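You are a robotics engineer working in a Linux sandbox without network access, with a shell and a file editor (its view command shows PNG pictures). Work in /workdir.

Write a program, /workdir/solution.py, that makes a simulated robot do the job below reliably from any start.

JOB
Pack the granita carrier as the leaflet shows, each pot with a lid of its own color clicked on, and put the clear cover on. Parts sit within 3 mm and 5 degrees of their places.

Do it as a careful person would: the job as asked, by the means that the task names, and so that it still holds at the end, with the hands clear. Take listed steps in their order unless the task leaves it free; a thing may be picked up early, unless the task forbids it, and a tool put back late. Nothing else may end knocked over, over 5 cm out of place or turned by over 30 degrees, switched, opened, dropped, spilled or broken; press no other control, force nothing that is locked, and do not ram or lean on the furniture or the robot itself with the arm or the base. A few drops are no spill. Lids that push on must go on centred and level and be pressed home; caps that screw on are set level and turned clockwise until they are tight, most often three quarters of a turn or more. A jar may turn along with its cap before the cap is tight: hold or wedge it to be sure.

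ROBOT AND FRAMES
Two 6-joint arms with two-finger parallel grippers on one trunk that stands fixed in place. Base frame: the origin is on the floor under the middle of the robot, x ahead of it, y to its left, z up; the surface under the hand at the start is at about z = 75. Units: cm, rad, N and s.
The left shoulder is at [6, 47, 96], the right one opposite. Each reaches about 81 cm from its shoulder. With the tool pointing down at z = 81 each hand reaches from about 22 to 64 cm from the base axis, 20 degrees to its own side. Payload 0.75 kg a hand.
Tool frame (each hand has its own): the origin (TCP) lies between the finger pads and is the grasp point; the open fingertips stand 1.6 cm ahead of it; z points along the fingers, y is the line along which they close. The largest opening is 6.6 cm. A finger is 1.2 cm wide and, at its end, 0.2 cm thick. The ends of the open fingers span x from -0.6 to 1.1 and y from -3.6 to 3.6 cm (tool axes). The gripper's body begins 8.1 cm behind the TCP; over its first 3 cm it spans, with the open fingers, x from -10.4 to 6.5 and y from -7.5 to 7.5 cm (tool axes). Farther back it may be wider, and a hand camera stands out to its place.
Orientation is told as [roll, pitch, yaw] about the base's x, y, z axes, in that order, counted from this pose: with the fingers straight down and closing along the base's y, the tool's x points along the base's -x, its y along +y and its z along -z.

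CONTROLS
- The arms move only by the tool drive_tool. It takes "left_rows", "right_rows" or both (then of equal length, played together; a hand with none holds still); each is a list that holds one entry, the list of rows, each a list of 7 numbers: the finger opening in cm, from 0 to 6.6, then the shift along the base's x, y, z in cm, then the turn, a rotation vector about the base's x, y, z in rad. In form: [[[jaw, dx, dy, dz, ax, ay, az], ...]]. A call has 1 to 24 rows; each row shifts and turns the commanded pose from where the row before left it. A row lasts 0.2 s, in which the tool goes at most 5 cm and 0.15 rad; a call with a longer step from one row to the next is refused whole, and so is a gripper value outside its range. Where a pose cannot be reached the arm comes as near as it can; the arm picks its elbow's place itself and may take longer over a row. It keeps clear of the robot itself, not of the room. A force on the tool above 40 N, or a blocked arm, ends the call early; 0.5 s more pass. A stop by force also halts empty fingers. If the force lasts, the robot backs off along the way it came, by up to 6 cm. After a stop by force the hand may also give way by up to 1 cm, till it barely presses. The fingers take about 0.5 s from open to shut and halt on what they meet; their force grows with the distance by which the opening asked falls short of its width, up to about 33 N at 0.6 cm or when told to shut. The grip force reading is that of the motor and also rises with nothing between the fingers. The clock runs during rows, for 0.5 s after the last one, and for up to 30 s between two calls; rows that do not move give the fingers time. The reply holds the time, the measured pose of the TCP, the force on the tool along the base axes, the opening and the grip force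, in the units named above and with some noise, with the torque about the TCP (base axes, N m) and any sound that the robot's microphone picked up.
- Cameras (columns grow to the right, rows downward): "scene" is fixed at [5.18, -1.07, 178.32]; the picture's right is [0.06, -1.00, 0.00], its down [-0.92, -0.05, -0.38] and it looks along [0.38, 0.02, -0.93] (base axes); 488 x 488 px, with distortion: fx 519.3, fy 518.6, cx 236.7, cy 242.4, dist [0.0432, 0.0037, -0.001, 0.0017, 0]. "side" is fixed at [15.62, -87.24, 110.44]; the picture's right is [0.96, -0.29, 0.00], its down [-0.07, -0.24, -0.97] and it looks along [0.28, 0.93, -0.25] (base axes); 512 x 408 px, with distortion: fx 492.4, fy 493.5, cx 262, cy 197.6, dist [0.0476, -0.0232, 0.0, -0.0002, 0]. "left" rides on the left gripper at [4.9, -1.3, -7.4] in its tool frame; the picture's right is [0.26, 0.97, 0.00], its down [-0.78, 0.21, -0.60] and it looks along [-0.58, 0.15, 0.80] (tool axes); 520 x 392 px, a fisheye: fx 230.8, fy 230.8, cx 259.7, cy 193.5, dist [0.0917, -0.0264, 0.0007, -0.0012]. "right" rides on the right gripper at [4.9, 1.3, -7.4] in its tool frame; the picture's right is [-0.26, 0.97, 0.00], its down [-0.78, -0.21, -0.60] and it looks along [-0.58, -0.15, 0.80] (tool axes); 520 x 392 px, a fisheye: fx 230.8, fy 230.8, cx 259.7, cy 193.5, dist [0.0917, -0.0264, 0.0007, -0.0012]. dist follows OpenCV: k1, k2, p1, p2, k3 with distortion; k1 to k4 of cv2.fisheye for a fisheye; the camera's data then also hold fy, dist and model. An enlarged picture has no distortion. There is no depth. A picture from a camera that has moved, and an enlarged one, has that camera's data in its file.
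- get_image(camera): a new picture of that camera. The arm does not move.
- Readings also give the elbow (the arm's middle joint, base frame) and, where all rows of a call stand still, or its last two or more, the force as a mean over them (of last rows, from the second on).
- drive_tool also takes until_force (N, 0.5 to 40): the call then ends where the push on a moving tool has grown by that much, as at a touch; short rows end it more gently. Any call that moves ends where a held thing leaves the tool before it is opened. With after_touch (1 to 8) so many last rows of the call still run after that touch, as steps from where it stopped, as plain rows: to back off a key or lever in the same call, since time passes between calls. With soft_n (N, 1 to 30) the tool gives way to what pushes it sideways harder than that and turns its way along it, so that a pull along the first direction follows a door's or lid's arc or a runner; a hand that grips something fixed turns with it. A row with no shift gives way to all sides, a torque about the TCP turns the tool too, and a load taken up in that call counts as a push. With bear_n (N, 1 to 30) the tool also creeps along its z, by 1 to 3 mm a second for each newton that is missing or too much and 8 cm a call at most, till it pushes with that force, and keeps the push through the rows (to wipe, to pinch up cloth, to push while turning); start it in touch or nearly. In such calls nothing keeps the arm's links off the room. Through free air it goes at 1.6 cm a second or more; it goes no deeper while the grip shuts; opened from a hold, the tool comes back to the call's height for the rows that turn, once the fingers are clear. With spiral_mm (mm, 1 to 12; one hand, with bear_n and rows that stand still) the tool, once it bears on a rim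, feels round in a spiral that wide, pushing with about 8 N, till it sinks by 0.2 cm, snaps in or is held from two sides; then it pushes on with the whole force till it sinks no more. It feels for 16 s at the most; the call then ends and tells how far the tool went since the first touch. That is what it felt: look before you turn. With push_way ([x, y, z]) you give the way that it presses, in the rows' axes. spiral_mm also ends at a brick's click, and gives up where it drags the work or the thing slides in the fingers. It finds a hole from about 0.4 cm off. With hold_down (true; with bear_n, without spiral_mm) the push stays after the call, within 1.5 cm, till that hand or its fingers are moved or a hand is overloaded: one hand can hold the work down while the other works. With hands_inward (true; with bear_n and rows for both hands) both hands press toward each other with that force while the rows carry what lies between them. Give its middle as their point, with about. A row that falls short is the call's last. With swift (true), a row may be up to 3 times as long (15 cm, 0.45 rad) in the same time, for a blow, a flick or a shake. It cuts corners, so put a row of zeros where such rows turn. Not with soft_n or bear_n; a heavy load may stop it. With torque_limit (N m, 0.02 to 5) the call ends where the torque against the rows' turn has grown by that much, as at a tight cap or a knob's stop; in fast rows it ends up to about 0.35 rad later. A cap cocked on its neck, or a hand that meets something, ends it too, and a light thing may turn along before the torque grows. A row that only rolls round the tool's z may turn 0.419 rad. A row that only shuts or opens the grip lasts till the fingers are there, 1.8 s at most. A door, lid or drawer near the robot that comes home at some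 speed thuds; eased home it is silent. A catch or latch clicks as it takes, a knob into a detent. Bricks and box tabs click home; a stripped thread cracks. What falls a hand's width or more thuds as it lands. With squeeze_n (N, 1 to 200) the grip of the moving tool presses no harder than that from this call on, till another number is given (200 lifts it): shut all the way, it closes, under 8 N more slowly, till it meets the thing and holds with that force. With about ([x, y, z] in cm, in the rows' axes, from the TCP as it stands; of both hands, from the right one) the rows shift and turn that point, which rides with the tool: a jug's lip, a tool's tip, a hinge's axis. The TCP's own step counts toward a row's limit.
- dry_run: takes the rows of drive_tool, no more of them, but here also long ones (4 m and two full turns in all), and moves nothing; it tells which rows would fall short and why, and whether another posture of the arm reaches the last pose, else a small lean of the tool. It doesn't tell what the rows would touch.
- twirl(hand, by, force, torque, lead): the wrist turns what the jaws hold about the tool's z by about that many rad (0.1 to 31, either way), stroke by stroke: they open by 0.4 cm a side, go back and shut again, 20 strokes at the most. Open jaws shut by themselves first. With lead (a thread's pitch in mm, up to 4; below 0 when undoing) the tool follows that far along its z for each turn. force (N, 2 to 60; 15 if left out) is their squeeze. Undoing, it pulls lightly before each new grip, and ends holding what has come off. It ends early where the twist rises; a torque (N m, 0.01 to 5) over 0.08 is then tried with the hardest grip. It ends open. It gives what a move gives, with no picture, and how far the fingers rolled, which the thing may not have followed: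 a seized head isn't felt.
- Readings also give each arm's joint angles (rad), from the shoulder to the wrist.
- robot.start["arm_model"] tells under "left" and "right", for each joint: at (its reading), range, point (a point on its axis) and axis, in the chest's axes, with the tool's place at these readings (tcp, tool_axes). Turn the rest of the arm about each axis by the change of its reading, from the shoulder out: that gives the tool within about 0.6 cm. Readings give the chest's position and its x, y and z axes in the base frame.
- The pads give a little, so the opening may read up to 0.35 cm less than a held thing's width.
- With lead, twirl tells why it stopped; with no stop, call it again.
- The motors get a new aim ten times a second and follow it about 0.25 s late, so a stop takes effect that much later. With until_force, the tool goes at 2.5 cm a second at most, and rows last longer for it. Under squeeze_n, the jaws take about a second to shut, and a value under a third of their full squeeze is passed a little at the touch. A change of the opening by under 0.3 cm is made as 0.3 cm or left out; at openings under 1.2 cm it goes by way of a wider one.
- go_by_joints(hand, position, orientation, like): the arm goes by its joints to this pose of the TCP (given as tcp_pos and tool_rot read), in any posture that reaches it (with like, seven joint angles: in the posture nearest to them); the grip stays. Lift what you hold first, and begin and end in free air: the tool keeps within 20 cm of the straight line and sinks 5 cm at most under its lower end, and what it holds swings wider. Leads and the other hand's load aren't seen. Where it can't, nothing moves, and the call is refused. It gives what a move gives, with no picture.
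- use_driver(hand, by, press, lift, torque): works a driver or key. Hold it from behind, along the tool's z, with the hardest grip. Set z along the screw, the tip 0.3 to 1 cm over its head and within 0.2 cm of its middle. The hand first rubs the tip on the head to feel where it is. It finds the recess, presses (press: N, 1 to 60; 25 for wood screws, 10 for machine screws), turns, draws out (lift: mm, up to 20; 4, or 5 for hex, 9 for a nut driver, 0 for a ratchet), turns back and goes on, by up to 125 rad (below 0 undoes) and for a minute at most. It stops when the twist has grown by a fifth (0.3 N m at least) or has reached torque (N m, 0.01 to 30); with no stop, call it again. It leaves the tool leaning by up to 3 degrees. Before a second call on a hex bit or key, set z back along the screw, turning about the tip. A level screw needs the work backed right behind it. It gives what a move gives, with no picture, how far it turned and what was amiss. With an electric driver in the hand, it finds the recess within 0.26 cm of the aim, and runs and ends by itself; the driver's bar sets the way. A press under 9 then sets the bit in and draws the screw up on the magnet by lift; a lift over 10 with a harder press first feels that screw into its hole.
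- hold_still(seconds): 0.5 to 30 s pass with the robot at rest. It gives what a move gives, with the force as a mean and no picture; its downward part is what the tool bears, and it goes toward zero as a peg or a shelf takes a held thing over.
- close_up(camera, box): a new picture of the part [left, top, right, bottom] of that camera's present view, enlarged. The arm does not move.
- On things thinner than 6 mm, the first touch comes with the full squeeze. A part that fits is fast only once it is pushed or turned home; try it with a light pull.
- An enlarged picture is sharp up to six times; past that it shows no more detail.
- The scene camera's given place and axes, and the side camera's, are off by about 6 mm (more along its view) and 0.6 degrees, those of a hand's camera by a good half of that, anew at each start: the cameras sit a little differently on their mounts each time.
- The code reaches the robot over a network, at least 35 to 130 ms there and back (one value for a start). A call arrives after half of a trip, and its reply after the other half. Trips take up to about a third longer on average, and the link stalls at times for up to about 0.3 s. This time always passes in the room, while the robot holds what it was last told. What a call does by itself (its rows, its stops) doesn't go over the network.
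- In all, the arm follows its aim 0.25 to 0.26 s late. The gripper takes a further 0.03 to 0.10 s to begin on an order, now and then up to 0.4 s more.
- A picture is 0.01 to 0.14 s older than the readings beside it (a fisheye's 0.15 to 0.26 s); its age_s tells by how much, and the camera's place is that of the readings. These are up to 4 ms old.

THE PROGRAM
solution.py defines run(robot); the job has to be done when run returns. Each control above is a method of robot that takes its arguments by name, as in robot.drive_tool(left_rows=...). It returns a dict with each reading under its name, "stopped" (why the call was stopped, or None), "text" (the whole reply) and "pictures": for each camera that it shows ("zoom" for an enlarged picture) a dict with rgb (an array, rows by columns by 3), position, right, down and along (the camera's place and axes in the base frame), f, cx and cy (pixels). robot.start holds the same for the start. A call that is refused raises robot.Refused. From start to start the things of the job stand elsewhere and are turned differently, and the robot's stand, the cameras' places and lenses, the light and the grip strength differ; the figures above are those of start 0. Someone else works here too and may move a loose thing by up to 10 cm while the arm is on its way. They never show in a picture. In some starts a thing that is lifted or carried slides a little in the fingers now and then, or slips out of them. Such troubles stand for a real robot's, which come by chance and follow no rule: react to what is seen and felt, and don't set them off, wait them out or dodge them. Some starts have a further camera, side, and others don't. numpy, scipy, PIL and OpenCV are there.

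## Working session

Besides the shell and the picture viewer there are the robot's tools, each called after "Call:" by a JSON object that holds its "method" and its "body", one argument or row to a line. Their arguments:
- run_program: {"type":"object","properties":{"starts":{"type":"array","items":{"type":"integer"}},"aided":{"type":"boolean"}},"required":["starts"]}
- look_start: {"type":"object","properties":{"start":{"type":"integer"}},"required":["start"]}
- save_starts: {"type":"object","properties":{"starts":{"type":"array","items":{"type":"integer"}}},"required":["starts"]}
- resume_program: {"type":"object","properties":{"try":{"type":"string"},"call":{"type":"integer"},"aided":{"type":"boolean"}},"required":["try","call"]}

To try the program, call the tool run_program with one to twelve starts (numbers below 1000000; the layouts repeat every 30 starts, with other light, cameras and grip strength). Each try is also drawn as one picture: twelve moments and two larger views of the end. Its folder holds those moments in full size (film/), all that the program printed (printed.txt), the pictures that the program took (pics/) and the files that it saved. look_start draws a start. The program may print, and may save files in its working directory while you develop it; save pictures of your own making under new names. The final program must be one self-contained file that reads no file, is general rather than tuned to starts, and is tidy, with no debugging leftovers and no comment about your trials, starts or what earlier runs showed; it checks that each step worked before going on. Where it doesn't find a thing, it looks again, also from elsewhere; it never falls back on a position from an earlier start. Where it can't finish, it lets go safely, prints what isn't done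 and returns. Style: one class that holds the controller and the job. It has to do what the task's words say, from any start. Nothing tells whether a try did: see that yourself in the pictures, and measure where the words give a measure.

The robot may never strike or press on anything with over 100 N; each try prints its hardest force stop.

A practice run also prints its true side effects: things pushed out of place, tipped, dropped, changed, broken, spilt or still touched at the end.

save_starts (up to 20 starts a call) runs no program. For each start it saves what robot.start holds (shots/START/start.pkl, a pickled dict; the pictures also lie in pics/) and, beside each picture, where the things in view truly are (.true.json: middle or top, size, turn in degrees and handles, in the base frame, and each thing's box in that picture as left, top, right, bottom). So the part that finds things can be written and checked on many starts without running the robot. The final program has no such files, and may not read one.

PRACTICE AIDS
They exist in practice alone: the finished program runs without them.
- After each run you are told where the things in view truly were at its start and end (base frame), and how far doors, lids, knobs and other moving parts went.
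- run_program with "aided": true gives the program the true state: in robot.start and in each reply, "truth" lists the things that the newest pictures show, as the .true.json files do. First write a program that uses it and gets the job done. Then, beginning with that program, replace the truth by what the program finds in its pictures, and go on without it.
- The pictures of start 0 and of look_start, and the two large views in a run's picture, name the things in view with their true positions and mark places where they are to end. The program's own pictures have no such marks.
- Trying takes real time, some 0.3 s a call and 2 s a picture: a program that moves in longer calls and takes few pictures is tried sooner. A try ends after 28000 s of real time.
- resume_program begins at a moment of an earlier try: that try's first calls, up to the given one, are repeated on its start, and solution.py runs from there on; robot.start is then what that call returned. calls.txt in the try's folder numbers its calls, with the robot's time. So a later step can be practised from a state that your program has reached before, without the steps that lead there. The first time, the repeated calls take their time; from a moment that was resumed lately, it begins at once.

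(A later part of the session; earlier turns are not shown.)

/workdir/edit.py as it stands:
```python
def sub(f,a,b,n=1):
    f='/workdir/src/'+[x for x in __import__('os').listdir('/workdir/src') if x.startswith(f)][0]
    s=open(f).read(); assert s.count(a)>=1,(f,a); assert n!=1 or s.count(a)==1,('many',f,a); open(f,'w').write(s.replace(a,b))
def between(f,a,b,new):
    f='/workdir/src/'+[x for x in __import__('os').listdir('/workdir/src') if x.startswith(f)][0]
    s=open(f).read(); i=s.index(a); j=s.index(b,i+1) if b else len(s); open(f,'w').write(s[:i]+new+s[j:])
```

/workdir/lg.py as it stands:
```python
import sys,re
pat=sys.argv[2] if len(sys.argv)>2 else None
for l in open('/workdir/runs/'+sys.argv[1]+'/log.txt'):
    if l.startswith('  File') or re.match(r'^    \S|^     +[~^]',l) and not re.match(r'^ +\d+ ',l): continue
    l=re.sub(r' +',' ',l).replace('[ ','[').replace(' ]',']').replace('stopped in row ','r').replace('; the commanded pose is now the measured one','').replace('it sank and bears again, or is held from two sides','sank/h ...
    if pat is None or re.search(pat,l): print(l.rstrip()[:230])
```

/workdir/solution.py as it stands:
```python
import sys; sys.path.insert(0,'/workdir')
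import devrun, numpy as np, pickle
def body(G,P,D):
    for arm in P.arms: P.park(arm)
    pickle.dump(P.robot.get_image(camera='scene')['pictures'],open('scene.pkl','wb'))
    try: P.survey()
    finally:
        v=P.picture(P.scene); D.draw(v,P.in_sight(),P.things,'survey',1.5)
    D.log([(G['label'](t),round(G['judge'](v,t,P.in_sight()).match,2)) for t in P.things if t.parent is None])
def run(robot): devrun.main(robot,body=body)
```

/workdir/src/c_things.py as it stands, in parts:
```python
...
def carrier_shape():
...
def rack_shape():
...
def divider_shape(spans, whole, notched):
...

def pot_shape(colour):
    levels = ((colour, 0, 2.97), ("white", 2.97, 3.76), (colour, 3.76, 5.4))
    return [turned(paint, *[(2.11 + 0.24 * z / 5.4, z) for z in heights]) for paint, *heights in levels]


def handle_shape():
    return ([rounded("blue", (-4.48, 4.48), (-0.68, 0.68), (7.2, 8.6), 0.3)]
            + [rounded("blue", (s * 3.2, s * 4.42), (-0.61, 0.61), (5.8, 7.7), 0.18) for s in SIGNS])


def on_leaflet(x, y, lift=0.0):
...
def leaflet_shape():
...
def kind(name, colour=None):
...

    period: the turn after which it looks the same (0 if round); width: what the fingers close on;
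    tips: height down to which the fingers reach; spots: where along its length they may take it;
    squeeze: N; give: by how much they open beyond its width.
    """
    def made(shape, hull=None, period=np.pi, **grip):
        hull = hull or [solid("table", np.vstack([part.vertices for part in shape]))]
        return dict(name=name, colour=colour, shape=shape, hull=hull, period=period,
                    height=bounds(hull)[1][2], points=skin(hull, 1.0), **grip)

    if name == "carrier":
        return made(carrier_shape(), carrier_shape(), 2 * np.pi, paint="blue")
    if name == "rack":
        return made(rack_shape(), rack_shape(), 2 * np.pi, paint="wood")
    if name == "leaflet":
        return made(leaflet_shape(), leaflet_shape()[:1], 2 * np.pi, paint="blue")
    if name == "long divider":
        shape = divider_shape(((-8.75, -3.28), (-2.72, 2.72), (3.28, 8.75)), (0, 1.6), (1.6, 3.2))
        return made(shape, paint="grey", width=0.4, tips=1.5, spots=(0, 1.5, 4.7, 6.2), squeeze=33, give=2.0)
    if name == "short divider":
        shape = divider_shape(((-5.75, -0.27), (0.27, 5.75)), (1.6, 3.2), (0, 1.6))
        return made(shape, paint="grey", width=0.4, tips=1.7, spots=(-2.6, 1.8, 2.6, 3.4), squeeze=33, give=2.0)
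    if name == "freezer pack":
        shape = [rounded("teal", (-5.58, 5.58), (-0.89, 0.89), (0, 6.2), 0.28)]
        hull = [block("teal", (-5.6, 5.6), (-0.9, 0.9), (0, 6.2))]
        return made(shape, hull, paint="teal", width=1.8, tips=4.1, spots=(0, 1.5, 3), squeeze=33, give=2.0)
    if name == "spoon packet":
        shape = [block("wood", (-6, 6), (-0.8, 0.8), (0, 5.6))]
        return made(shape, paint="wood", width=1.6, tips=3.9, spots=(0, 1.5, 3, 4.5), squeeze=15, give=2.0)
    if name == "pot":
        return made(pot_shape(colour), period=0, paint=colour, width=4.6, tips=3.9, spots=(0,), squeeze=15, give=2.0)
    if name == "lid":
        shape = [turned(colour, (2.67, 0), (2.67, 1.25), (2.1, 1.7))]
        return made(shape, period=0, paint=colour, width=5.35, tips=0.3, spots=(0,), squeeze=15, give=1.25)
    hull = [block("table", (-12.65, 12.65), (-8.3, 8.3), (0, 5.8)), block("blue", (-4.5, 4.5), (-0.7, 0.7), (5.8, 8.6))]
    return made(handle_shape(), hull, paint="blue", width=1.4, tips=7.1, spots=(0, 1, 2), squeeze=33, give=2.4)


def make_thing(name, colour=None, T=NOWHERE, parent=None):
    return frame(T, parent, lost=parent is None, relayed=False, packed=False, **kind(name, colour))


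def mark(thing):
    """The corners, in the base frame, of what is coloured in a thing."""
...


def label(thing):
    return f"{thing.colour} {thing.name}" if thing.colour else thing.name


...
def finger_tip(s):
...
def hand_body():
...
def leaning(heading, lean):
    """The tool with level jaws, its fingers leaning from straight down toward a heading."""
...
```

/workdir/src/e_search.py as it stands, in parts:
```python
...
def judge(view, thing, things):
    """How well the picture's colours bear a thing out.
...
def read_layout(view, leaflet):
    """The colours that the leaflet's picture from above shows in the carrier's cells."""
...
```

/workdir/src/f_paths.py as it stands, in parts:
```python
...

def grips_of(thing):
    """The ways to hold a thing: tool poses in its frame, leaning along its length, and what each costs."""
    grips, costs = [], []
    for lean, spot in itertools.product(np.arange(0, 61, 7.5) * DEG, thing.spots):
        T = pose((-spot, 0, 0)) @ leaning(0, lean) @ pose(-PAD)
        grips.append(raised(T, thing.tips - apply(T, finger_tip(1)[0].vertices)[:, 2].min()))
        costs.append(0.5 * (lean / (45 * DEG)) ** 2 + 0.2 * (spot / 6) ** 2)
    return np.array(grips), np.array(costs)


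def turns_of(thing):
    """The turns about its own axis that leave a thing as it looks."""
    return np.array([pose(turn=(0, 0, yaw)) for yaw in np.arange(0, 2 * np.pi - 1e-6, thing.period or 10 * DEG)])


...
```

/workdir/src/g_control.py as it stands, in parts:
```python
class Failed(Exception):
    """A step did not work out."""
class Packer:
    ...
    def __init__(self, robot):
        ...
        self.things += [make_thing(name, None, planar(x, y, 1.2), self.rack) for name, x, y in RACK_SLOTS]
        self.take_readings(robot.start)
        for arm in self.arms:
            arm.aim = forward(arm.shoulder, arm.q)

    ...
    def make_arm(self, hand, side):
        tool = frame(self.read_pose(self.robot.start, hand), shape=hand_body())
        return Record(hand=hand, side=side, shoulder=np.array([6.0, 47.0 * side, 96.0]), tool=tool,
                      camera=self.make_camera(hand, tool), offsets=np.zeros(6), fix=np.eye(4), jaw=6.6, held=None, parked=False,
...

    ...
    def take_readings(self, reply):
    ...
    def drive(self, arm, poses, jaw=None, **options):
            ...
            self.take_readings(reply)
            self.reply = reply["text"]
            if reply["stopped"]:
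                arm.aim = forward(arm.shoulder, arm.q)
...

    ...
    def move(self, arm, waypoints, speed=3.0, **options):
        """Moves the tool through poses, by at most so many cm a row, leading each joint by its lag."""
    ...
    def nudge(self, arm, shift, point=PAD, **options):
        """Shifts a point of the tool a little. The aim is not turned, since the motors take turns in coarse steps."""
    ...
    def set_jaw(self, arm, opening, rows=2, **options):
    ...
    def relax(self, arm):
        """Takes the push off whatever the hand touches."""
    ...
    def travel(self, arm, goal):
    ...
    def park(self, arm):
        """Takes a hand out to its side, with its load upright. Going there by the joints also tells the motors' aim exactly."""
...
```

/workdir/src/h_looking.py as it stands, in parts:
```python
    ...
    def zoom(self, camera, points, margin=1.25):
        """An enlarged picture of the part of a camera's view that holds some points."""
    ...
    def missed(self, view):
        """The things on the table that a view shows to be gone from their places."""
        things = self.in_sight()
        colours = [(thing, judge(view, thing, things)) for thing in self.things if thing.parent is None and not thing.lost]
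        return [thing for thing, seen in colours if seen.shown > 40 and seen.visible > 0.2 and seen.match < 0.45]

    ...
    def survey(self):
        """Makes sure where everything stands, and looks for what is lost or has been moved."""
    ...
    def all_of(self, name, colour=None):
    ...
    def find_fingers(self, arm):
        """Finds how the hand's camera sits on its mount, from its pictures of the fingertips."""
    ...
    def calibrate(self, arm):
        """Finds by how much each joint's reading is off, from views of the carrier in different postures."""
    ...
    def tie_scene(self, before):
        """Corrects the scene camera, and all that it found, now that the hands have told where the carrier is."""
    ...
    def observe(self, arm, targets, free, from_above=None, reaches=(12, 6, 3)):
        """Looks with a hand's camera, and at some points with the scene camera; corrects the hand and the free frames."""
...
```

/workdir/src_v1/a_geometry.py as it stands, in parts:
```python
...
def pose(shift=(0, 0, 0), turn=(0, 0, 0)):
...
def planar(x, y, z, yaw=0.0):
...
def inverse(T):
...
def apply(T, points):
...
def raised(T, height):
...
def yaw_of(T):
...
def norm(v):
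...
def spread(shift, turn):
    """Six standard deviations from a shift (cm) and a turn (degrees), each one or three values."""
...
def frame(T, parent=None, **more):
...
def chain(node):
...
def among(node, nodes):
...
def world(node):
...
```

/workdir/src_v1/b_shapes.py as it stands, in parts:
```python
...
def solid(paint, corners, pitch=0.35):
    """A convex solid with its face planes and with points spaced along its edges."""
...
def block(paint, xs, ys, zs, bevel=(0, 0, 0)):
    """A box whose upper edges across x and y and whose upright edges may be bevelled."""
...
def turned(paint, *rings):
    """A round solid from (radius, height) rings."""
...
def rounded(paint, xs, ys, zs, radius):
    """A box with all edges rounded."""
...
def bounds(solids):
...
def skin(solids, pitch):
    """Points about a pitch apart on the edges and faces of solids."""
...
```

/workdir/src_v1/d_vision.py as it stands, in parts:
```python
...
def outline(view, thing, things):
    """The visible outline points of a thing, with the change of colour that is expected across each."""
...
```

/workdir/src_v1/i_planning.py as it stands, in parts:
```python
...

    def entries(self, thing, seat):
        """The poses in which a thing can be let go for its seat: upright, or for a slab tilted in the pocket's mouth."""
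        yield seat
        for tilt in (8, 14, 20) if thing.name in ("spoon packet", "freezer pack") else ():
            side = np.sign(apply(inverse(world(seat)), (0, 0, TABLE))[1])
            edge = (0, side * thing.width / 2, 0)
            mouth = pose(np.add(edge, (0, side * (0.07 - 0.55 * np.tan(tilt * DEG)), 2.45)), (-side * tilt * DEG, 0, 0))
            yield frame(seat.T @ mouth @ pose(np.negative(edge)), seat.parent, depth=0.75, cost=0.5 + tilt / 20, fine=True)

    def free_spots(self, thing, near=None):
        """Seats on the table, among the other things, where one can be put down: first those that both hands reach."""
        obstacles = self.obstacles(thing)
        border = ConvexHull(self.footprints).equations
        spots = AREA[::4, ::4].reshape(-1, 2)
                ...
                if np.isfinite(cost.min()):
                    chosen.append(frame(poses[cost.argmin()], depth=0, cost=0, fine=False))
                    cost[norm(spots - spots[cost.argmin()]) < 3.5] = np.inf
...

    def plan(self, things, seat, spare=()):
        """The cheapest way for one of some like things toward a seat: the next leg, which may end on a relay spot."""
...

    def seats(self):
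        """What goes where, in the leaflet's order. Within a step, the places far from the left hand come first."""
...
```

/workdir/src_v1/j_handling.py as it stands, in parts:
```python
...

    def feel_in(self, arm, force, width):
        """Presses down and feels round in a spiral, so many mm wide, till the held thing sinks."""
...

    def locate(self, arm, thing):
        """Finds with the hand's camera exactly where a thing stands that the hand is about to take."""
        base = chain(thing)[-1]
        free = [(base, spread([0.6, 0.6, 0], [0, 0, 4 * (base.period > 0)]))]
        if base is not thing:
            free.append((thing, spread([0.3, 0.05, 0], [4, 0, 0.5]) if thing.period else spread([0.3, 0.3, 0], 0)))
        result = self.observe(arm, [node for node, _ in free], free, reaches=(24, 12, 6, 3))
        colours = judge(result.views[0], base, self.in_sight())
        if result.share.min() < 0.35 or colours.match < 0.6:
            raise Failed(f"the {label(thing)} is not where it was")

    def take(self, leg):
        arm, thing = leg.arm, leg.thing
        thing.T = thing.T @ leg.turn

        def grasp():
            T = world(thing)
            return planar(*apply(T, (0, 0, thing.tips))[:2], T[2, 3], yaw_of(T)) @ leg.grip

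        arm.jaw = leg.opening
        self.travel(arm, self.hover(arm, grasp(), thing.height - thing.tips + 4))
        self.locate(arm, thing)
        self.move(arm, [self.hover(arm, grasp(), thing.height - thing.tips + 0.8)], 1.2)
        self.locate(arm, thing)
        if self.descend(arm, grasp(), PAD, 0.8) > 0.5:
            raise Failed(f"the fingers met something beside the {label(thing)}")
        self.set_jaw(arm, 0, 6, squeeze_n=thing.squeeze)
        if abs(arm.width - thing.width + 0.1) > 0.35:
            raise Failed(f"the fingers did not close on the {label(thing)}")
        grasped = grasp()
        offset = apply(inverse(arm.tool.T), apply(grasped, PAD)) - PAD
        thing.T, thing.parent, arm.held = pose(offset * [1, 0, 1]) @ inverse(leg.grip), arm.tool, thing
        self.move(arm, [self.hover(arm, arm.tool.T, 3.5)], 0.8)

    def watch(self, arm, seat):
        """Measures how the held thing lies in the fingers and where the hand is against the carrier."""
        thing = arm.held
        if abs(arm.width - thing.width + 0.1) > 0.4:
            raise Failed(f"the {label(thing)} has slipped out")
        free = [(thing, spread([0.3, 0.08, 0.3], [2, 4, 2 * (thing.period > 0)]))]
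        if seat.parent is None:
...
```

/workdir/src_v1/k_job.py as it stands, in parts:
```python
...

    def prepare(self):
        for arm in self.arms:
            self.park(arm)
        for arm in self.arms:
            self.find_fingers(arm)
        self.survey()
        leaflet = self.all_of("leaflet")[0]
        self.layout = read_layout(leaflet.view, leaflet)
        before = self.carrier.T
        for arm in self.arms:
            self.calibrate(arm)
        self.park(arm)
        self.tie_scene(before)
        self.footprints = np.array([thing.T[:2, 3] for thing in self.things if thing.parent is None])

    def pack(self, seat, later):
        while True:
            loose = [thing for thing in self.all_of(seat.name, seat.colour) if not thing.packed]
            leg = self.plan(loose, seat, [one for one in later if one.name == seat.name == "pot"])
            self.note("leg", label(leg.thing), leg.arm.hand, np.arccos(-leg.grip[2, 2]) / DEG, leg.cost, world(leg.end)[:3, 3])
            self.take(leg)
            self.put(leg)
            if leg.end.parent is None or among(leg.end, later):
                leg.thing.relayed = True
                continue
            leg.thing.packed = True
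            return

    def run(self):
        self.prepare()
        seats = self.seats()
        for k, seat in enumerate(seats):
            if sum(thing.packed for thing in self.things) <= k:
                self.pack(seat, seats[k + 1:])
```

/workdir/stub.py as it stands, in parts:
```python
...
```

View /workdir/pics/m.png

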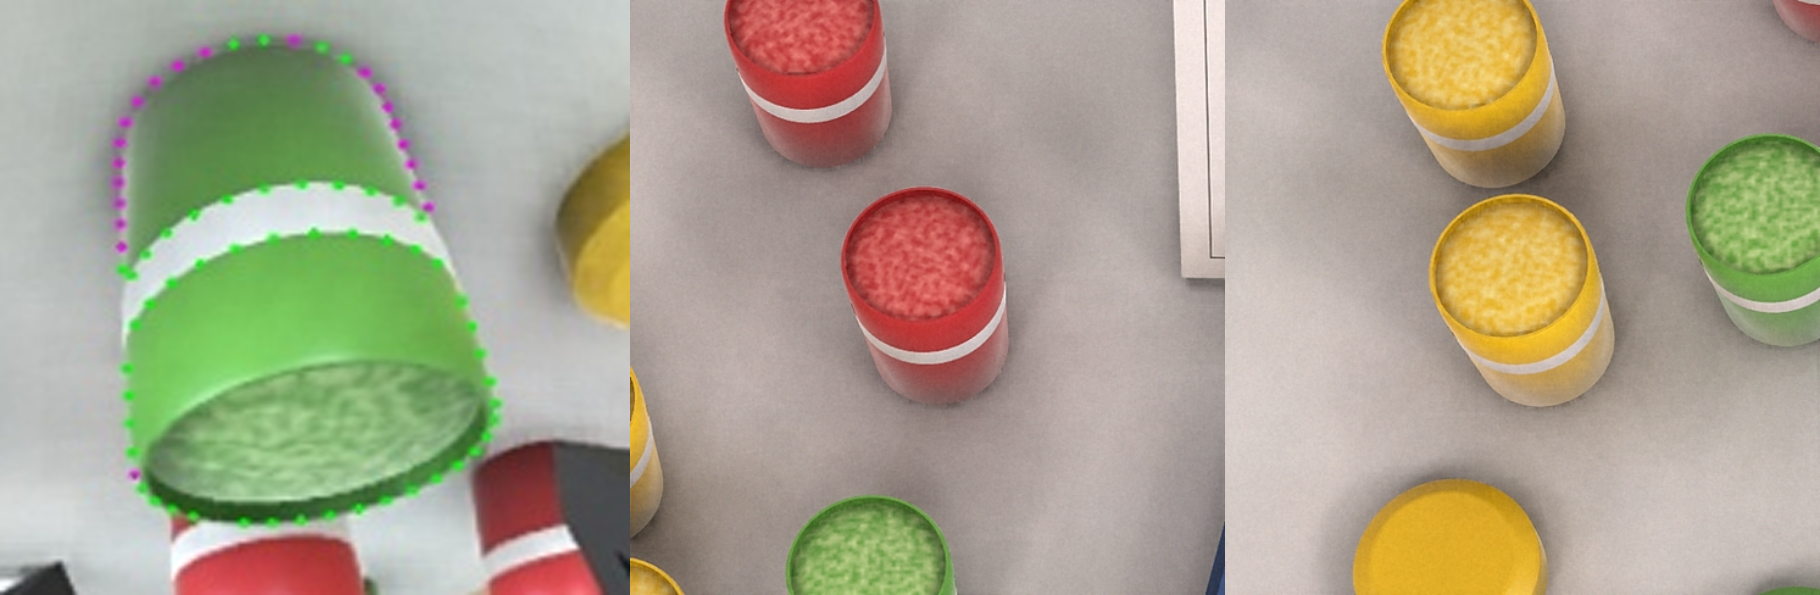

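```bash
cd /workdir && python3 - <<'E'
from edit import *
between('c_','def pot_shape(','def handle_shape','''def pot_shape(colour):
    """A pot with its white band. Its glossy foot mirrors the table and shows no clear outline."""
    levels = ((colour, 0, 2.97), ("white", 2.97, 3.76), (colour, 3.76, 5.4))
    parts = [turned(paint, *[(2.11 + 0.24 * z / 5.4, z) for z in heights]) for paint, *heights in levels]
    foot, clear = parts[0], parts[0].points[:, 2] > 2.5
    foot.points, foot.tangents, foot.faces = foot.points[clear], foot.tangents[clear], foot.faces[clear]
    return parts


''')
between('c_','''    period: the turn after which''','def make_thing(','''    period: the turn after which it looks the same (0 if round); width: what the fingers close on;
    tips: height down to which the fingers reach; spots: where along its length they may take it;
    squeeze: N; play: how it can lie in its seat.
    """
    def made(shape, hull=None, period=np.pi, **grip):
        hull = hull or [solid("table", np.vstack([part.vertices for part in shape]))]
        return dict(name=name, colour=colour, shape=shape, hull=hull, period=period,
                    height=bounds(hull)[1][2], points=skin(hull, 1.0), **grip)

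    slot, pocket = spread([0.04, 0.04, 0.4], [0.5, 2, 0.2]), spread([0.1, 0.06, 0.4], [1, 2, 0.4])
    if name == "carrier":
        return made(carrier_shape(), carrier_shape(), 2 * np.pi, paint="blue")
    if name == "rack":
        return made(rack_shape(), rack_shape(), 2 * np.pi, paint="wood")
    if name == "leaflet":
        return made(leaflet_shape(), leaflet_shape()[:1], 2 * np.pi, paint="blue")
    if name == "long divider":
        shape = divider_shape(((-8.75, -3.28), (-2.72, 2.72), (3.28, 8.75)), (0, 1.6), (1.6, 3.2))
        return made(shape, paint="grey", width=0.4, tips=1.5, spots=(0, 1.5, 4.7, 6.2), squeeze=33, play=slot)
    if name == "short divider":
        shape = divider_shape(((-5.75, -0.27), (0.27, 5.75)), (1.6, 3.2), (0, 1.6))
        return made(shape, paint="grey", width=0.4, tips=1.7, spots=(-2.6, 1.8, 2.6, 3.4), squeeze=33, play=slot)
    if name == "freezer pack":
        shape = [rounded("teal", (-5.58, 5.58), (-0.89, 0.89), (0, 6.2), 0.28)]
        hull = [block("teal", (-5.6, 5.6), (-0.9, 0.9), (0, 6.2))]
        return made(shape, hull, paint="teal", width=1.8, tips=4.1, spots=(0, 1.5, 3), squeeze=33, play=pocket)
    if name == "spoon packet":
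        shape = [block("wood", (-6, 6), (-0.8, 0.8), (0, 5.6))]
        return made(shape, paint="wood", width=1.6, tips=3.9, spots=(0, 1.5, 3, 4.5), squeeze=20, play=pocket)
    if name == "pot":
        play = spread([0.3, 0.3, 0.05], [0.3, 0.3, 0])
        return made(pot_shape(colour), period=0, paint=colour, width=4.6, tips=3.8, spots=(0,), squeeze=25, play=play)
    if name == "lid":
        shape, play = [turned(colour, (2.67, 0), (2.67, 1.25), (2.1, 1.7))], spread([0.1, 0.1, 0.3], [3, 3, 0])
        return made(shape, period=0, paint=colour, width=5.35, tips=0.3, spots=(0,), squeeze=25, play=play)
    hull = [block("table", (-12.65, 12.65), (-8.3, 8.3), (0, 5.8)), block("blue", (-4.5, 4.5), (-0.7, 0.7), (5.8, 8.6))]
    play = spread([0.15, 0.15, 0.4], [1, 1, 1])
    return made(handle_shape(), hull, paint="blue", width=1.4, tips=7.1, spots=(0, 1, 2), squeeze=33, play=play)


''')
sub('h_','''        colours = [(thing, judge(view, thing, things)) for thing in self.things if thing.parent is None and not thing.lost]
''','''        standing = [thing for thing in self.things if not (thing.parent or thing.lost or thing is self.leaflet)]
        colours = [(thing, judge(view, thing, things)) for thing in standing]
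''')
between('f_','def grips_of(','def turns_of(','''def grips_of(thing):
    """The ways to hold a thing: tool poses in its frame, leaning along its length, and what each costs."""
    if is_held(thing):
        return inverse(thing.T)[None], np.zeros(1)
    grips, costs = [], []
    for lean, spot in itertools.product(np.arange(0, 61, 7.5) * DEG, thing.spots):
        T = pose((-spot, 0, 0)) @ leaning(0, lean) @ pose(-PAD)
        grips.append(raised(T, thing.tips - apply(T, finger_tip(1)[0].vertices)[:, 2].min()))
        costs.append(0.5 * (lean / (45 * DEG)) ** 2 + 0.2 * (spot / 6) ** 2)
    return np.array(grips), np.array(costs)


''')
sub('c_','''def label(thing):''','''def is_held(thing):
    return hasattr(thing.parent, "hand")


def label(thing):''')
sub('g_','''shape=hand_body())
        return Record(''','''shape=hand_body(), hand=hand)
        return Record(''')
sub('g_','''            self.reply = reply["text"]
''','''            self.clicked |= "click" in reply["text"]
''')
sub('g_','''        self.take_readings(robot.start)
''','''        self.clicked = False
        self.take_readings(robot.start)
''')
between('i_','    def entries(','    def free_spots(','''    def entries(self, thing, seat):
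        """The poses in which a thing can be let go for its seat: upright, or for a slab tilted in the pocket's mouth."""
        yield seat
        for tilt in (8, 14, 20) if thing.name in ("spoon packet", "freezer pack") else ():
            side = np.sign(apply(inverse(world(seat)), (0, 0, TABLE))[1])
            edge = (0, side * thing.width / 2, 0)
            mouth = pose(np.add(edge, (0, side * (0.07 - 0.55 * np.tan(tilt * DEG)), 2.45)), (-side * tilt * DEG, 0, 0))
            yield make_seat(seat.T @ mouth @ pose(np.negative(edge)), seat.parent, 0.75, cost=0.5 + tilt / 20, home=seat)

''')
sub('i_','''                    chosen.append(frame(poses[cost.argmin()], depth=0, cost=0, fine=False))''','''                    chosen.append(make_seat(poses[cost.argmin()]))''')
sub('i_','''        obstacles = self.obstacles(thing)
        border =''','''        if "divider" in thing.name:
            slots = [make_seat(planar(x, y, 1.2), self.rack, 0.75) for name, x, y in RACK_SLOTS if name == thing.name]
            others = [world(other)[:3, 3] for other in self.all_of(thing.name)]
            return [slot for slot in slots if norm(others - world(slot)[:3, 3]).min() > 1.5]
        obstacles = self.obstacles(thing)
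        border =''')
between('i_','    def plan(','    def seats(','''    def starts(self, things):
        """What it costs to take each of some things; one that is held costs nothing in that hand."""
        for thing in things:
            if is_held(thing):
                cost = np.array([[0 if arm.held is thing else np.inf] for arm in self.arms])
                yield thing, Record(cost=cost, turns=np.tile(np.eye(4), (2, 1, 1, 1)))
            else:
                yield thing, self.costs_at(thing, world(thing), openings(thing)[1], 3)

    def cheapest(self, thing, here, there, end, extra):
        """The leg with the best hand and grip, from the costs at both its ends."""
        grips, costs = grips_of(thing)
        total = here.cost + there.cost + costs + extra
        hand, grip = np.unravel_index(total.argmin(), total.shape)
        return Record(cost=total.min(), thing=thing, arm=self.arms[hand], end=end, grip=grips[grip],
                      turn=here.turns[hand, grip], end_turn=there.turns[hand, grip])

    def plan(self, things, seat, spare=()):
        """The cheapest way for one of some like things toward a seat: the next leg, which may end on a relay spot."""
        def finishes(thing):
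            return [(end, self.costs_at(thing, world(end), narrow, end.depth + 1)) for end in self.entries(thing, seat)]

        sample, (narrow, wide) = things[0], openings(things[0])
        starts, ends = list(self.starts(things)), finishes(sample)
        best = min((self.cheapest(thing, here, there, end, end.cost) for thing, here in starts for end, there in ends),
                   key=lambda leg: leg.cost)
        if best.cost > (np.finfo(float).max if is_held(sample) else 2.8):
            twin = make_thing(sample.name, sample.colour) if is_held(sample) else sample
            ends = finishes(twin) if is_held(sample) else ends
            for spot in self.free_spots(sample) + list(spare):
                between = self.costs_at(twin, world(spot), wide, spot.depth + 2)
                rest = min(self.cheapest(twin, between, there, end, end.cost).cost for end, there in ends)
                if is_held(sample):
                    between = self.costs_at(sample, world(spot), wide, spot.depth + 2)
                for thing, here in starts:
                    leg = self.cheapest(thing, here, between, spot, 0.7 * rest + 0.5)
                    if leg.cost < best.cost and not (thing.relayed and np.isfinite(best.cost)):
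                        best = leg
        if not np.isfinite(best.cost):
            raise Failed(f"no hand can bring the {label(sample)} to its place")
        return best

''')
between('i_','    def seats(',None,'''    def seats(self, layout):
        """What goes where, in the leaflet's order. Within a step, the places far from the left hand come first."""
        def seat(name, colour, x, y, z=FLOOR, yaw=0.0, depth=RIM - FLOOR):
            one = make_seat(planar(x, y, z, yaw), self.carrier, depth, name=name, colour=colour, thing=None)
            one.home = one
            return one

        steps = [[seat("long divider", None, 0, -1.1)],
                 [seat("short divider", None, 3 * s, -1.1, yaw=np.pi / 2) for s in SIGNS],
                 [seat("freezer pack", None, 10.2 * s, -1.1, yaw=np.pi / 2) for s in SIGNS],
                 [seat("spoon packet", None, 0, 6.0)],
                 [seat("pot", colour, *cell) for cell, colour in zip(CELLS, layout)],
                 [seat("lid", colour, *cell, z=FLOOR + LID_SEAT, depth=5.5 - LID_SEAT) for cell, colour in zip(CELLS, layout)],
                 [seat("cover", None, 0, 0, z=LEDGE, depth=RIM - LEDGE)]]
        return [one for step in steps for one in sorted(step, key=lambda one: -norm(world(one)[:3, 3] - self.arms[0].shoulder))]
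''')
sub('c_','''def mark(thing):''','''def make_seat(T, parent=None, depth=0.0, cost=0.0, home=None, **more):
    """A place for a thing, so deep below the rim that guides it. home is the seat in the carrier that it leads to."""
    return frame(T, parent, depth=depth, cost=cost, home=home, **more)


def openings(thing):
    """How far the fingers open to let go of a thing, and to take it."""
    return [round(min(thing.width + give, 6.6), 1) for give in (0.6, 2.0)]


def mark(thing):''')
between('j_','    def feel_in(','    def locate(','')
between('j_','    def locate(',None,'''    def locate(self, arm, thing):
        """Finds with the hand's camera exactly where a thing stands that the hand is about to take."""
        base = chain(thing)[-1]
        free = [(base, spread([0.6, 0.6, 0], [0, 0, 4 * (base.period > 0)]))]
        if base is not thing:
            free.append((thing, spread([0.3, 0.05, 0], [4, 0, 0.5]) if thing.period else spread([0.3, 0.3, 0], 0)))
        result = self.observe(arm, [node for node, _ in free], free, reaches=(24, 12, 6, 3))
        if result.share.min() < 0.35 or self.missed(result.views[0]):
            raise Failed(f"the {label(thing)}, or something near it, is not where it was")

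    def take(self, leg):
        arm, thing = leg.arm, leg.thing
        thing.T = thing.T @ leg.turn

        def grasp():
            T = world(thing)
            return planar(*apply(T, (0, 0, thing.tips))[:2], T[2, 3], yaw_of(T)) @ leg.grip

        arm.jaw = openings(thing)[1]
        self.travel(arm, self.hover(arm, grasp(), thing.height - thing.tips + 4))
        self.locate(arm, thing)
        self.move(arm, [self.hover(arm, grasp(), thing.height - thing.tips + 0.8)], 1.2)
        self.locate(arm, thing)
        if self.descend(arm, grasp(), PAD, 0.7, 0.8) > 0.5:
            raise Failed(f"the fingers met something beside the {label(thing)}")
        self.set_jaw(arm, 0, 6, squeeze_n=thing.squeeze)
        offset = apply(inverse(arm.tool.T), apply(grasp(), PAD)) - PAD
        self.note("gripped", offset, arm.width)
        if not self.grips(arm, thing):
            raise Failed(f"the fingers did not close on the {label(thing)}")
        thing.T, thing.parent, arm.held = pose(offset * [1, 0, 1]) @ inverse(leg.grip), arm.tool, thing
        self.move(arm, [self.hover(arm, arm.tool.T, 3.5)], 0.8)

    @staticmethod
    def grips(arm, thing):
        return -min(0.45, 0.6 * thing.width) < arm.width - thing.width < 0.3

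    def watch(self, arm, seat):
        """Measures how the held thing lies in the fingers and where the hand is against the seat."""
        thing, base = arm.held, chain(seat)[-1]
        if not self.grips(arm, thing):
            raise Failed(f"the {label(thing)} has slipped out")
        free = [(thing, spread([0.3, 0.08, 0.3], [2, 4, 2 * (thing.period > 0)]))]
        if base is seat:
            result = self.observe(arm, [thing], free, reaches=(20, 10, 5, 3))
        else:
            free.append((base, spread([0.3, 0.3, 0], [0, 0, 1])))
            result = self.observe(arm, [thing, base], free, np.r_[mark(base), mark(thing)], (20, 10, 5, 3))
        if result.share.min() < 0.35:
            raise Failed(f"the {label(thing)} or its place is not where it should be")

    def align(self, arm, goal, point):
        """Shifts the tool till a point of it is where it is in the goal pose."""
        for _ in range(6):
            error = apply(goal, point) - apply(arm.tool.T, point)
            if norm(error[:2]) < 0.06 and error[2] > -0.2:
                break
            self.nudge(arm, np.r_[0.7 * error[:2], np.clip(0.6 * error[2], -0.4, 0.1)], point)

    @staticmethod
    def goal(leg, height=0.0):
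        """The tool pose that holds the thing so far above the end of its leg."""
        return raised(world(leg.end), height) @ leg.end_turn @ inverse(leg.thing.T)

    def insert(self, leg):
        """One attempt to bring the held thing from just above its seat down into it."""
        arm, thing, depth = leg.arm, leg.thing, leg.end.depth

        def error():
            return gap(self.goal(leg) @ thing.T, world(thing))

        self.move(arm, [self.goal(leg, depth + 1.2)], 1.0)
        self.watch(arm, leg.end)
        foot = thing.T[:3, 3]
        self.move(arm, [self.goal(leg, depth + 0.7)], 1.0)
        self.align(arm, self.goal(leg, depth + 0.2), foot)
        self.note("aligned", error())
        if self.descend(arm, self.goal(leg, max(depth - 0.8, 0)), foot, 0.16, push=0.4) < 0.3:
            self.descend(arm, self.goal(leg, -0.15), foot, 0.45, push=0.4)
        self.note("down", error(), arm.force)
        return error()[2] < (0.7 if thing.name == "lid" else 0.3) and norm(error()[:2]) < 0.3

    def put(self, leg):
        arm, thing, seat = leg.arm, leg.thing, leg.end
        tops = [world(other)[2, 3] + other.height for other in self.obstacles() if among(chain(seat)[-1], chain(other))]
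        self.travel(arm, self.hover(arm, self.goal(leg), max([seat.depth + 1, *(tops - world(seat)[2, 3])]) + 1))
        self.watch(arm, seat)
        if seat.parent is None:
            self.move(arm, [self.goal(leg, 1.0)], 1.0)
            placed = self.descend(arm, self.goal(leg, -0.4), thing.T[:3, 3], 0.3, push=0.35) < 0.9
        else:
            for _ in range(4):
                if placed := self.insert(leg):
                    break
                self.move(arm, [raised(arm.tool.T, self.goal(leg, seat.depth + 1.0)[2, 3] - arm.tool.T[2, 3])], 0.6)
        if not placed:
            raise Failed(f"the {label(thing)} did not go down")
        self.let_go(arm, seat.parent)

    def let_go(self, arm, parent):
        thing = arm.held
        thing.T, thing.parent, arm.held = (inverse(world(parent)) if parent else np.eye(4)) @ world(thing), parent, None
        if parent is None:
            thing.T = planar(*thing.T[:2, 3], TABLE, yaw_of(thing.T))
        self.set_jaw(arm, openings(thing)[0], 4)
        self.move(arm, [self.hover(arm, arm.tool.T, thing.height - thing.tips + 2.5)], 0.8)

    def inspect(self, arm, thing, seat):
        """Measures how a thing has come to lie in its seat. Returns its shift and turn from there."""
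        nominal = seat.T @ planar(0, 0, 0, yaw_of(inverse(seat.T) @ thing.T))
        if thing.period:
            nominal = min(seat.T @ turns_of(thing), key=lambda T: norm(gap(T, thing.T)[3:]))
        outcomes = []
        for thing.T in (nominal, thing.T):
            result = self.observe(arm, [thing, self.carrier], [(thing, thing.play)], reaches=(8, 5, 3))
            outcomes.append((result.found[0], thing.T))
        thing.T = max(outcomes, key=lambda outcome: outcome[0])[1]
        self.note("RESULT", gap(nominal, thing.T))
        return gap(nominal, thing.T)

    def press(self, arm, thing, force):
        """Presses with the shut fingertips on the middle of a thing's top, till it clicks or the force is reached."""
        tip = np.array([0.35, 0, 1.6])
        top = apply(world(thing), (0, 0, thing.height))
        goal = pose(top - apply(arm.tool.T, tip)) @ arm.tool.T
        self.set_jaw(arm, 0, 4, squeeze_n=5)
        self.move(arm, [raised(goal, 0.8)], 0.8)
        self.align(arm, raised(goal, 0.3), tip)
        self.clicked, bias = False, arm.bias
        for _ in range(14):
            error = apply(goal, tip) - apply(arm.tool.T, tip)
            self.nudge(arm, np.r_[np.clip(0.8 * error[:2], -0.2, 0.2), -0.3], tip)
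            self.note("press", error * 10, arm.force, self.clicked)
            if self.clicked or arm.force[2] > force:
                break
        arm.bias = bias
        self.relax(arm)
        self.move(arm, [self.hover(arm, goal, 2.5)], 0.8)
        self.set_jaw(arm, 6.6, 3, squeeze_n=200)

    def note(self, *args):
        pass
''')
between('k_','    def prepare(',None,'''    def prepare(self):
        """Finds the things, calibrates the arms on the carrier, and reads the leaflet."""
        for arm in self.arms:
            self.park(arm)
            self.find_fingers(arm)
        self.survey()
        layout = read_layout(self.zoom(self.scene, mark(self.leaflet)), self.leaflet)
        if sorted(layout) != sorted(2 * FLAVOURS):
            raise Failed("the leaflet can't be read")
        before = self.carrier.T
        for arm in self.arms:
            self.calibrate(arm)
        self.park(arm)
        self.tie_scene(before)
        self.footprints = np.array([thing.T[:2, 3] for thing in self.things if thing.parent is None])
        self.todo = self.seats(layout)

    def recover(self):
        """After a mishap: takes stock of what the hands hold, clears them away and looks at everything anew."""
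        for arm in self.arms:
            if arm.held and not self.grips(arm, arm.held):
                vars(arm.held).update(T=NOWHERE, parent=None, lost=True, relayed=False)
                arm.held = None
            if not arm.held and not arm.parked:
                self.set_jaw(arm, max(arm.jaw, arm.width + 0.6), 3)
        self.survey()

    def pack(self, seat):
        """One step toward filling a seat."""
        loose = [thing for thing in self.all_of(seat.name, seat.colour) if not thing.packed]
        if seat.name == "lid":
            pot = min(self.all_of("pot"), key=lambda pot: norm(pot.T[:2, 3] - seat.T[:2, 3]))
            seat.T = planar(*pot.T[:2, 3], seat.T[2, 3])
        cells = [make_seat(one.T, one.parent, one.depth) for one in self.todo[1:] if one.name == seat.name == "pot"]
        leg = self.plan([thing for thing in loose if is_held(thing)] or loose, seat, cells)
        self.note("leg", label(leg.thing), leg.arm.hand, np.arccos(-leg.grip[2, 2]) / DEG, leg.cost, world(leg.end)[:3, 3])
        if not is_held(leg.thing):
            self.take(leg)
        self.put(leg)
        if leg.end.home is None:
            leg.thing.relayed = True
            return
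        self.inspect(leg.arm, leg.thing, seat)
        if seat.name == "lid":
            self.press(leg.arm, leg.thing, 34)
            self.inspect(leg.arm, leg.thing, seat)
        leg.thing.packed = True
        self.todo.remove(seat)

    def run(self):
        self.prepare()
        mishaps = 0
        while self.todo:
            try:
                self.pack(self.todo[0])
            except Failed as reason:
                self.note("FAILED", reason)
                mishaps += 1
                if mishaps > 6:
                    raise
                self.recover()
        for arm in self.arms:
            self.park(arm)
''')
sub('k_','self.todo.remove(seat)','self.todo.pop(0)')
sub('i_',', name=name, colour=colour, thing=None)',', name=name, colour=colour)')
E
cp stub.py solution.py
```

```text
(no output)
```

Call:
{"method": "run_program", "body": {
  "starts": [0,5]
}}

```text
start 0: the program ran to its end; ended at 826 s after 672 calls; force stops 0; side effects: none; picture: runs/022_start0/film.png
truly, at the start (base frame, cm): carrier base middle [52.5, -5.1, 77.1], turned -99.0 degrees; long divider middle [38.1, -2.7, 77.8], turned -92.0 degrees; short divider middle [33.5, 4.1, 77.8], turned -92.0 degrees; freezer pack middle [40.1, -21.9, 78.1], turned -3.0 degrees; short divider middle [33.1, -9.1, 77.8], turned -92.0 degrees; freezer pack middle [55.3, -22.1, 78.1], turned -1.0 degrees; spoon packet middle [28.3, -17.0, 77.8], turned -97.0 degrees; granita pot middle [49.7, 24.2, 77.7], turned -93.0 degrees; granita pot middle [62.3, 16.7, 77.7], turned 164.0 degrees; granita pot middle [53.9, 38.8, 77.7], turned -65.0 degrees; granita pot middle [52.1, 17.1, 77.7], turned -83.0 degrees; granita pot middle [56.8, 26.6, 77.7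], turned 162.0 degrees; granita pot middle [70.5, 21.2, 77.7], turned 48.0 degrees; carrier cover middle [44.7, -34.5, 79.3], turned -2.0 degrees; pot lid middle [42.4, 39.1, 75.8], turned -5.0 degrees; pot lid middle [30.5, 17.9, 75.8], turned -89.0 degrees
truly, at the end (base frame, cm): carrier base middle [52.0, -4.8, 77.1], turned -99.0 degrees; long divider middle [50.9, -4.6, 77.6], turned -99.0 degrees; short divider middle [50.5, -7.5, 77.6], turned 171.0 degrees; freezer pack middle [52.5, 5.5, 79.1], turned 172.0 degrees; short divider middle [51.3, -1.6, 77.6], turned 171.0 degrees; freezer pack middle [49.5, -14.6, 79.1], turned -9.0 degrees; spoon packet middle [28.3, -17.0, 77.8], turned -97.0 degrees; granita pot middle [49.7, 24.2, 77.7], turned -93.0 degrees; granita pot middle [62.3, 16.7, 77.7], turned 164.0 degrees; granita pot middle [53.9, 38.8, 77.7], turned -65.0 degrees; granita pot middle [52.1, 17.1, 77.7], turned -83.0 degrees; granita pot middle [56.8, 26.6, 77.7], turned 162.0 degrees; granita pot middle [70.5, 21.2, 77.7], turned 48.0 degrees; carrier cover middle [44.7, -34.5, 79.3], turned -2.0 degrees; pot lid middle [42.4, 39.1, 75.8], turned -5.0 degrees; pot lid middle [30.5, 17.9, 75.8], turned -89.0 degrees
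EXC ):
                                 ~~~~~~~~~~^^^^^^^^^^^
  File "program.py", line 984, in route
    raise Failed("there is no free way for the arm")
program.Failed: there is no free way for the arm

start 5: the program ran to its end; ended at 737 s after 537 calls; force stops 0; side effects: none; picture: runs/022_start5/film.png
truly, at the start (base frame, cm): carrier base middle [51.3, -13.9, 77.1], turned -79.0 degrees; long divider middle [36.9, -13.0, 77.8], turned -90.0 degrees; short divider middle [32.1, -6.4, 77.8], turned -90.0 degrees; freezer pack middle [40.1, -31.5, 78.1], turned 172.0 degrees; short divider middle [32.1, -19.6, 77.8], turned -90.0 degrees; freezer pack middle [54.7, -30.8, 78.1], turned -5.0 degrees; spoon packet middle [33.5, -42.5, 77.8], turned 92.0 degrees; granita pot middle [60.7, 30.4, 77.7], turned -150.0 degrees; granita pot middle [59.3, 12.1, 77.7], turned 84.0 degrees; granita pot middle [74.6, 20.4, 77.7], turned -102.0 degrees; granita pot middle [49.7, 9.8, 77.7], turned -168.0 degrees; granita pot middle [50.1, 28.3, 77.7], turned -87.0 degrees; granita pot middle [61.3, 22.6, 77.7], turned -68.0 degrees; carrier cover middle [49.5, -43.9, 79.3], turned -1.0 degrees; pot lid middle [49.0, 18.3, 75.8], turned 6.0 degrees; pot lid middle [29.7, 6.0, 75.8], turned 142.0 degrees
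truly, at the end (base frame, cm): carrier base middle [51.3, -13.8, 77.1], turned -79.0 degrees; long divider middle [50.3, -14.1, 77.6], turned -79.0 degrees; short divider middle [50.9, -16.9, 77.6], turned -169.0 degrees; freezer pack middle [48.3, -4.0, 79.1], turned -170.0 degrees; short divider middle [49.7, -11.1, 77.6], turned -169.0 degrees; freezer pack middle [52.2, -24.0, 79.1], turned 11.0 degrees; spoon packet middle [57.3, -12.7, 78.8], turned -79.0 degrees; granita pot middle [60.7, 30.4, 77.7], turned -150.0 degrees; granita pot middle [48.5, -20.6, 78.7], turned 16.0 degrees; granita pot middle [74.6, 20.4, 77.7], turned -102.0 degrees; granita pot middle [54.5, -19.4, 78.7], turned 84.0 degrees; granita pot middle [50.1, 28.3, 77.7], turned -87.0 degrees; granita pot middle [53.5, -13.6, 78.7], turned -115.0 degrees; carrier cover middle [49.5, -43.9, 79.3], turned -1.0 degrees; pot lid middle [49.0, 18.3, 75.8], turned 6.0 degrees; pot lid middle [29.7, 6.0, 75.8], turned 142.0 degrees
EXC 
  File "program.py", line 1321, in locate
    raise Failed(f"the {label(thing)}, or something near it, is not where it was")
program.Failed: the yellow pot, or something near it, is not where it was
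```

```bash
cd /workdir && for s in 0 5; do python3 lg.py 022_start$s '^(?!.*(obs|seek|aligned|PACK))'; done
```

```text
 65 leg long divider right 22.50 0.51 [52. -4.85 76.]
 75 gripped [-0.03 -0.1 -0.03] 0.27
 104 down [0.58 0.84 -0.1 0.37 0.09 -0.28] [4.9 2.2 10.8]
 108 RESULT [0.08 0.34 -0.87 0.09 0.88 0.11]
 108 leg short divider right 22.50 0.41 [51.52 -7.8 76.]
 117 gripped [0. 0.18 -0.02] 0.27
 145 down [1.37 -1.25 -0.9 -0.22 -0.7 -0.73] [-9.5 -15.4 6.9]
 149 RESULT [0.61 -0.31 7.15 1.66 0.08 0.08]
 149 leg short divider left 30.00 1.11 [52.48 -1.88 76.]
 161 gripped [0.14 0.04 0.01] 0.27
 182 down [1.17 -0.35 22.71 -1.72 -2.07 0.92] [1.1 -1.8 4.1]
 199 down [0.74 0.33 19.94 -0.23 -0.65 1.] [0.6 -0.5 7.7]
 223 down [1.89 0.49 11.62 -1.05 -1.54 1.04] [5.9 -7.2 7.6]
 242 down [1.31 -0. 12.95 -0.88 -1.02 1.03] [2.7 -2.3 7.5]
 243 FAILED the short divider did not go down
 247 leg short divider left 27.32 0.85 [52.26 -1.68 76.]
 268 down [3.17 0.4 22.63 -0.63 -0.46 0.71] [2.3 -4.1 6.8]
 280 down [1.56 -2.05 45.05 -1.68 -1.55 0.93] [-7.8 11.6 -3.2]
 297 down [0.19 -0.6 26.73 -0.26 -0.36 0.1] [11.5 -16.2 5.7]
 307 down [1. -0.77 36.42 -0.37 -0.38 0.54] [12.4 -17. -1.6]
 308 FAILED the short divider did not go down
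 311 leg short divider left 20.70 1.35 [33.81 -9.12 76.2]
 329 down [0.12 0.65 -1.48 -0.47 -0.39 0.75] [-4.8 10.4 5.]
 331 leg short divider left 30.00 1.13 [52.24 -1.66 76.]
 340 gripped [-0.03 -0.09 0.] 0.27
 363 down [1.83 -0.47 12.74 -1.23 -2.41 1.27] [6.2 -7.2 8.9]
 382 down [1.62 0.35 15.28 -0.63 -0.74 0.83] [3.2 -3.6 6.5]
 402 down [2.31 -0.09 9.67 -0.95 -1.35 1.13] [3.6 -4.8 8.3]
 418 down [0.51 -0.91 30.5 -0.51 0.04 0.56] [2.7 -3.2 3.7]
 419 FAILED the short divider did not go down
 423 leg short divider left 23.61 1.09 [51.99 -1.52 76.]
 438 down [-0.06 -0.61 28.26 -0.33 -0.14 -0.12] [12.2 -17.6 5.5]
 446 down [1.52 -0.78 36.42 0.01 -0. -0.17] [-13.1 20.8 1.2]
 470 down [2.76 1.15 11.43 -0.73 -1.49 1.22] [7.2 -6.6 7.1]
 484 down [-0.62 1.12 28.44 -0.45 -0.26 -0.1] [2.3 -2.4 1.6]
 485 FAILED the short divider did not go down
 489 leg short divider left 17.65 1.46 [34.11 4.29 76.2]
 511 down [1.65 -2.01 0.84 -0.46 -0.48 0.31] [5.5 -6.8 6.7]
 513 leg short divider right 30.00 1.31 [51.94 -1.5 76.]
 524 gripped [-0.01 -0.06 0.04] 0.27
 556 down [1.33 -0.29 -0.03 0.46 -1.32 0.] [1.5 0.8 10.]
 560 RESULT [0.18 1.35 0.13 1.56 0.57 -0.]
 560 leg freezer pack right 7.50 0.25 [50. -14.56 76.]
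 571 gripped [-0.07 -0.1 -0.] 1.75
 596 down [1.27 0.68 -0.31 -0.11 -0.06 0.19] [8.2 8.2 7.8]
 600 RESULT [-1. 3.23 -2.7 2.23 0.46 0.28]
 600 leg freezer pack right 0.00 0.91 [30.4 -1.2 75.]
 610 gripped [0.05 0.14 -0.08] 1.75
 621 leg freezer pack left 22.50 0.53 [53. 5.62 76.]
 632 gripped [0.04 0.01 -0.05] 1.75
 658 down [1.81 -1.07 0.76 -0.59 -0.79 0.53] [11.6 -12.3 2.7]
 662 RESULT [0.28 0.53 -0.79 0.1 -0.14 0.49]
 662 leg spoon packet right 37.50 1.69 [58.52 -5.52 76.]
 664 FAILED there is no free way for the arm
 668 leg spoon packet right 37.50 1.69 [58.52 -5.52 76.]
 668 FAILED there is no free way for the arm
 672 leg spoon packet right 37.50 1.69 [58.52 -5.52 76.]
 672 FAILED there is no free way for the arm
 672 Traceback (most recent call last):
program.Failed: there is no free way for the arm

 672 END t 599
 68 leg long divider right 7.50 0.36 [50.7 -14.25 76.]
 70 FAILED the long divider, or something near it, is not where it was
 74 leg long divider right 7.50 0.37 [50.7 -14.25 76.]
 83 gripped [0.1 0.11 0.02] 0.28
 108 down [-0.42 0.86 -0.99 -0.16 1.37 0.26] [-21.8 -13.6 10.1]
 112 RESULT [-0.02 0.11 -0.47 0.28 -0.02 -0.02]
 112 leg short divider right 0.00 0.09 [51.27 -17.18 76.]
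 121 gripped [0.17 0.05 -0.02] 0.28
 145 down [1.04 0.99 1.83 1.57 -1.88 0.21] [-4.1 -0.7 13.3]
 149 RESULT [-0.16 -0. -0.97 0.01 -0. -0.01]
 149 leg short divider right 7.50 0.15 [50.16 -11.28 76.]
 153 FAILED the short divider, or something near it, is not where it was
 157 leg short divider right 7.50 0.16 [50.16 -11.28 76.]
 161 FAILED the short divider, or something near it, is not where it was
 166 leg short divider right 7.50 0.16 [50.16 -11.28 76.]
 175 gripped [-0.04 0.06 -0.01] 0.28
 201 down [0.5 0.46 0.59 1.92 -1.44 -0.18] [-1.1 0.9 11.4]
 205 RESULT [-0.03 -0. -0.08 0.07 0.01 -0.01]
 205 leg freezer pack right 0.00 0.15 [52.54 -24.27 76.]
 215 gripped [-0.03 0.09 -0.13] 1.74
 238 down [0.19 -0.1 -0.96 -0.01 -0.19 0.55] [3.8 2.1 6.2]
 242 RESULT [-0.13 -0.18 -0.69 -0.13 -0.38 0.2]
 242 leg freezer pack right 7.50 0.76 [48.86 -4.21 76.]
 251 gripped [0.03 0.04 0.01] 1.74
 265 down [1.31 0.86 32.26 0.09 -0. 0.13] [-13. -14.5 -0.7]
 289 down [0.23 1.52 0.16 0.86 -0.39 0.56] [8.7 10.3 8.7]
 293 RESULT [0.02 -0.26 -0.79 0.64 -0.29 -0.]
 293 leg spoon packet right 7.50 1.90 [57.72 -12.95 78.64]
 302 gripped [0.13 0.03 -0.15] 1.48
 324 down [1.28 1.32 3.37 0.19 0.09 0.93] [-16. -7.2 2.1]
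 340 down [1.49 0.8 2.61 0.37 -0.45 -0.01] [7.5 3.1 10.]
 344 RESULT [-0.05 0.02 -1.09 -0.11 -0.36 -0.04]
 344 leg green pot right 45.00 1.82 [54.75 -19.6 76.]
 352 gripped [-0.5 -0.09 -0.19] 4.47
 377 down [0.88 0.73 0.14 -0.38 -0.71 0.4] [10.3 10.3 1.1]
 381 RESULT [-0.72 0.83 0.28 0.08 -0.12 -0.]
 381 leg red pot left 22.50 1.33 [36.8 10. 75.]
 387 FAILED the red pot, or something near it, is not where it was
 392 leg red pot left 30.00 1.51 [36.8 10. 75.]
 402 gripped [0.03 -0.06 -0.04] 4.56
 412 leg red pot right 30.00 0.75 [48.84 -20.68 76.]
 424 gripped [-0.06 -0.01 -0.14] 4.48
 448 down [1.95 0.97 0.01 -0.22 -0.48 0.43] [7.2 6.9 8.7]
 452 RESULT [0.46 0.8 -0.09 0.02 -0.04 0.]
 452 leg red pot left 37.50 2.12 [36.8 10. 75.]
 464 gripped [0.1 -0.06 0.04] 4.54
 475 leg red pot right 30.00 0.82 [53.64 -13.7 76.]
 488 gripped [-0.11 0.06 -0.08] 4.58
 512 down [1.63 -0.42 -0.09 -0.28 -0.81 0.63] [6.8 7.2 8.5]
 516 RESULT [1.37 2.05 -0.24 0.03 0.04 0.]
 516 leg yellow pot left 52.50 2.66 [47.75 -14.77 76.]
 521 FAILED the yellow pot, or something near it, is not where it was
 526 leg yellow pot left 52.50 2.66 [47.75 -14.77 76.]
 529 FAILED the yellow pot, or something near it, is not where it was
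 534 leg yellow pot left 52.50 2.66 [47.75 -14.77 76.]
 537 FAILED the yellow pot, or something near it, is not where it was
 537 Traceback (most recent call last):
program.Failed: the yellow pot, or something near it, is not where it was

 537 END t 513
```

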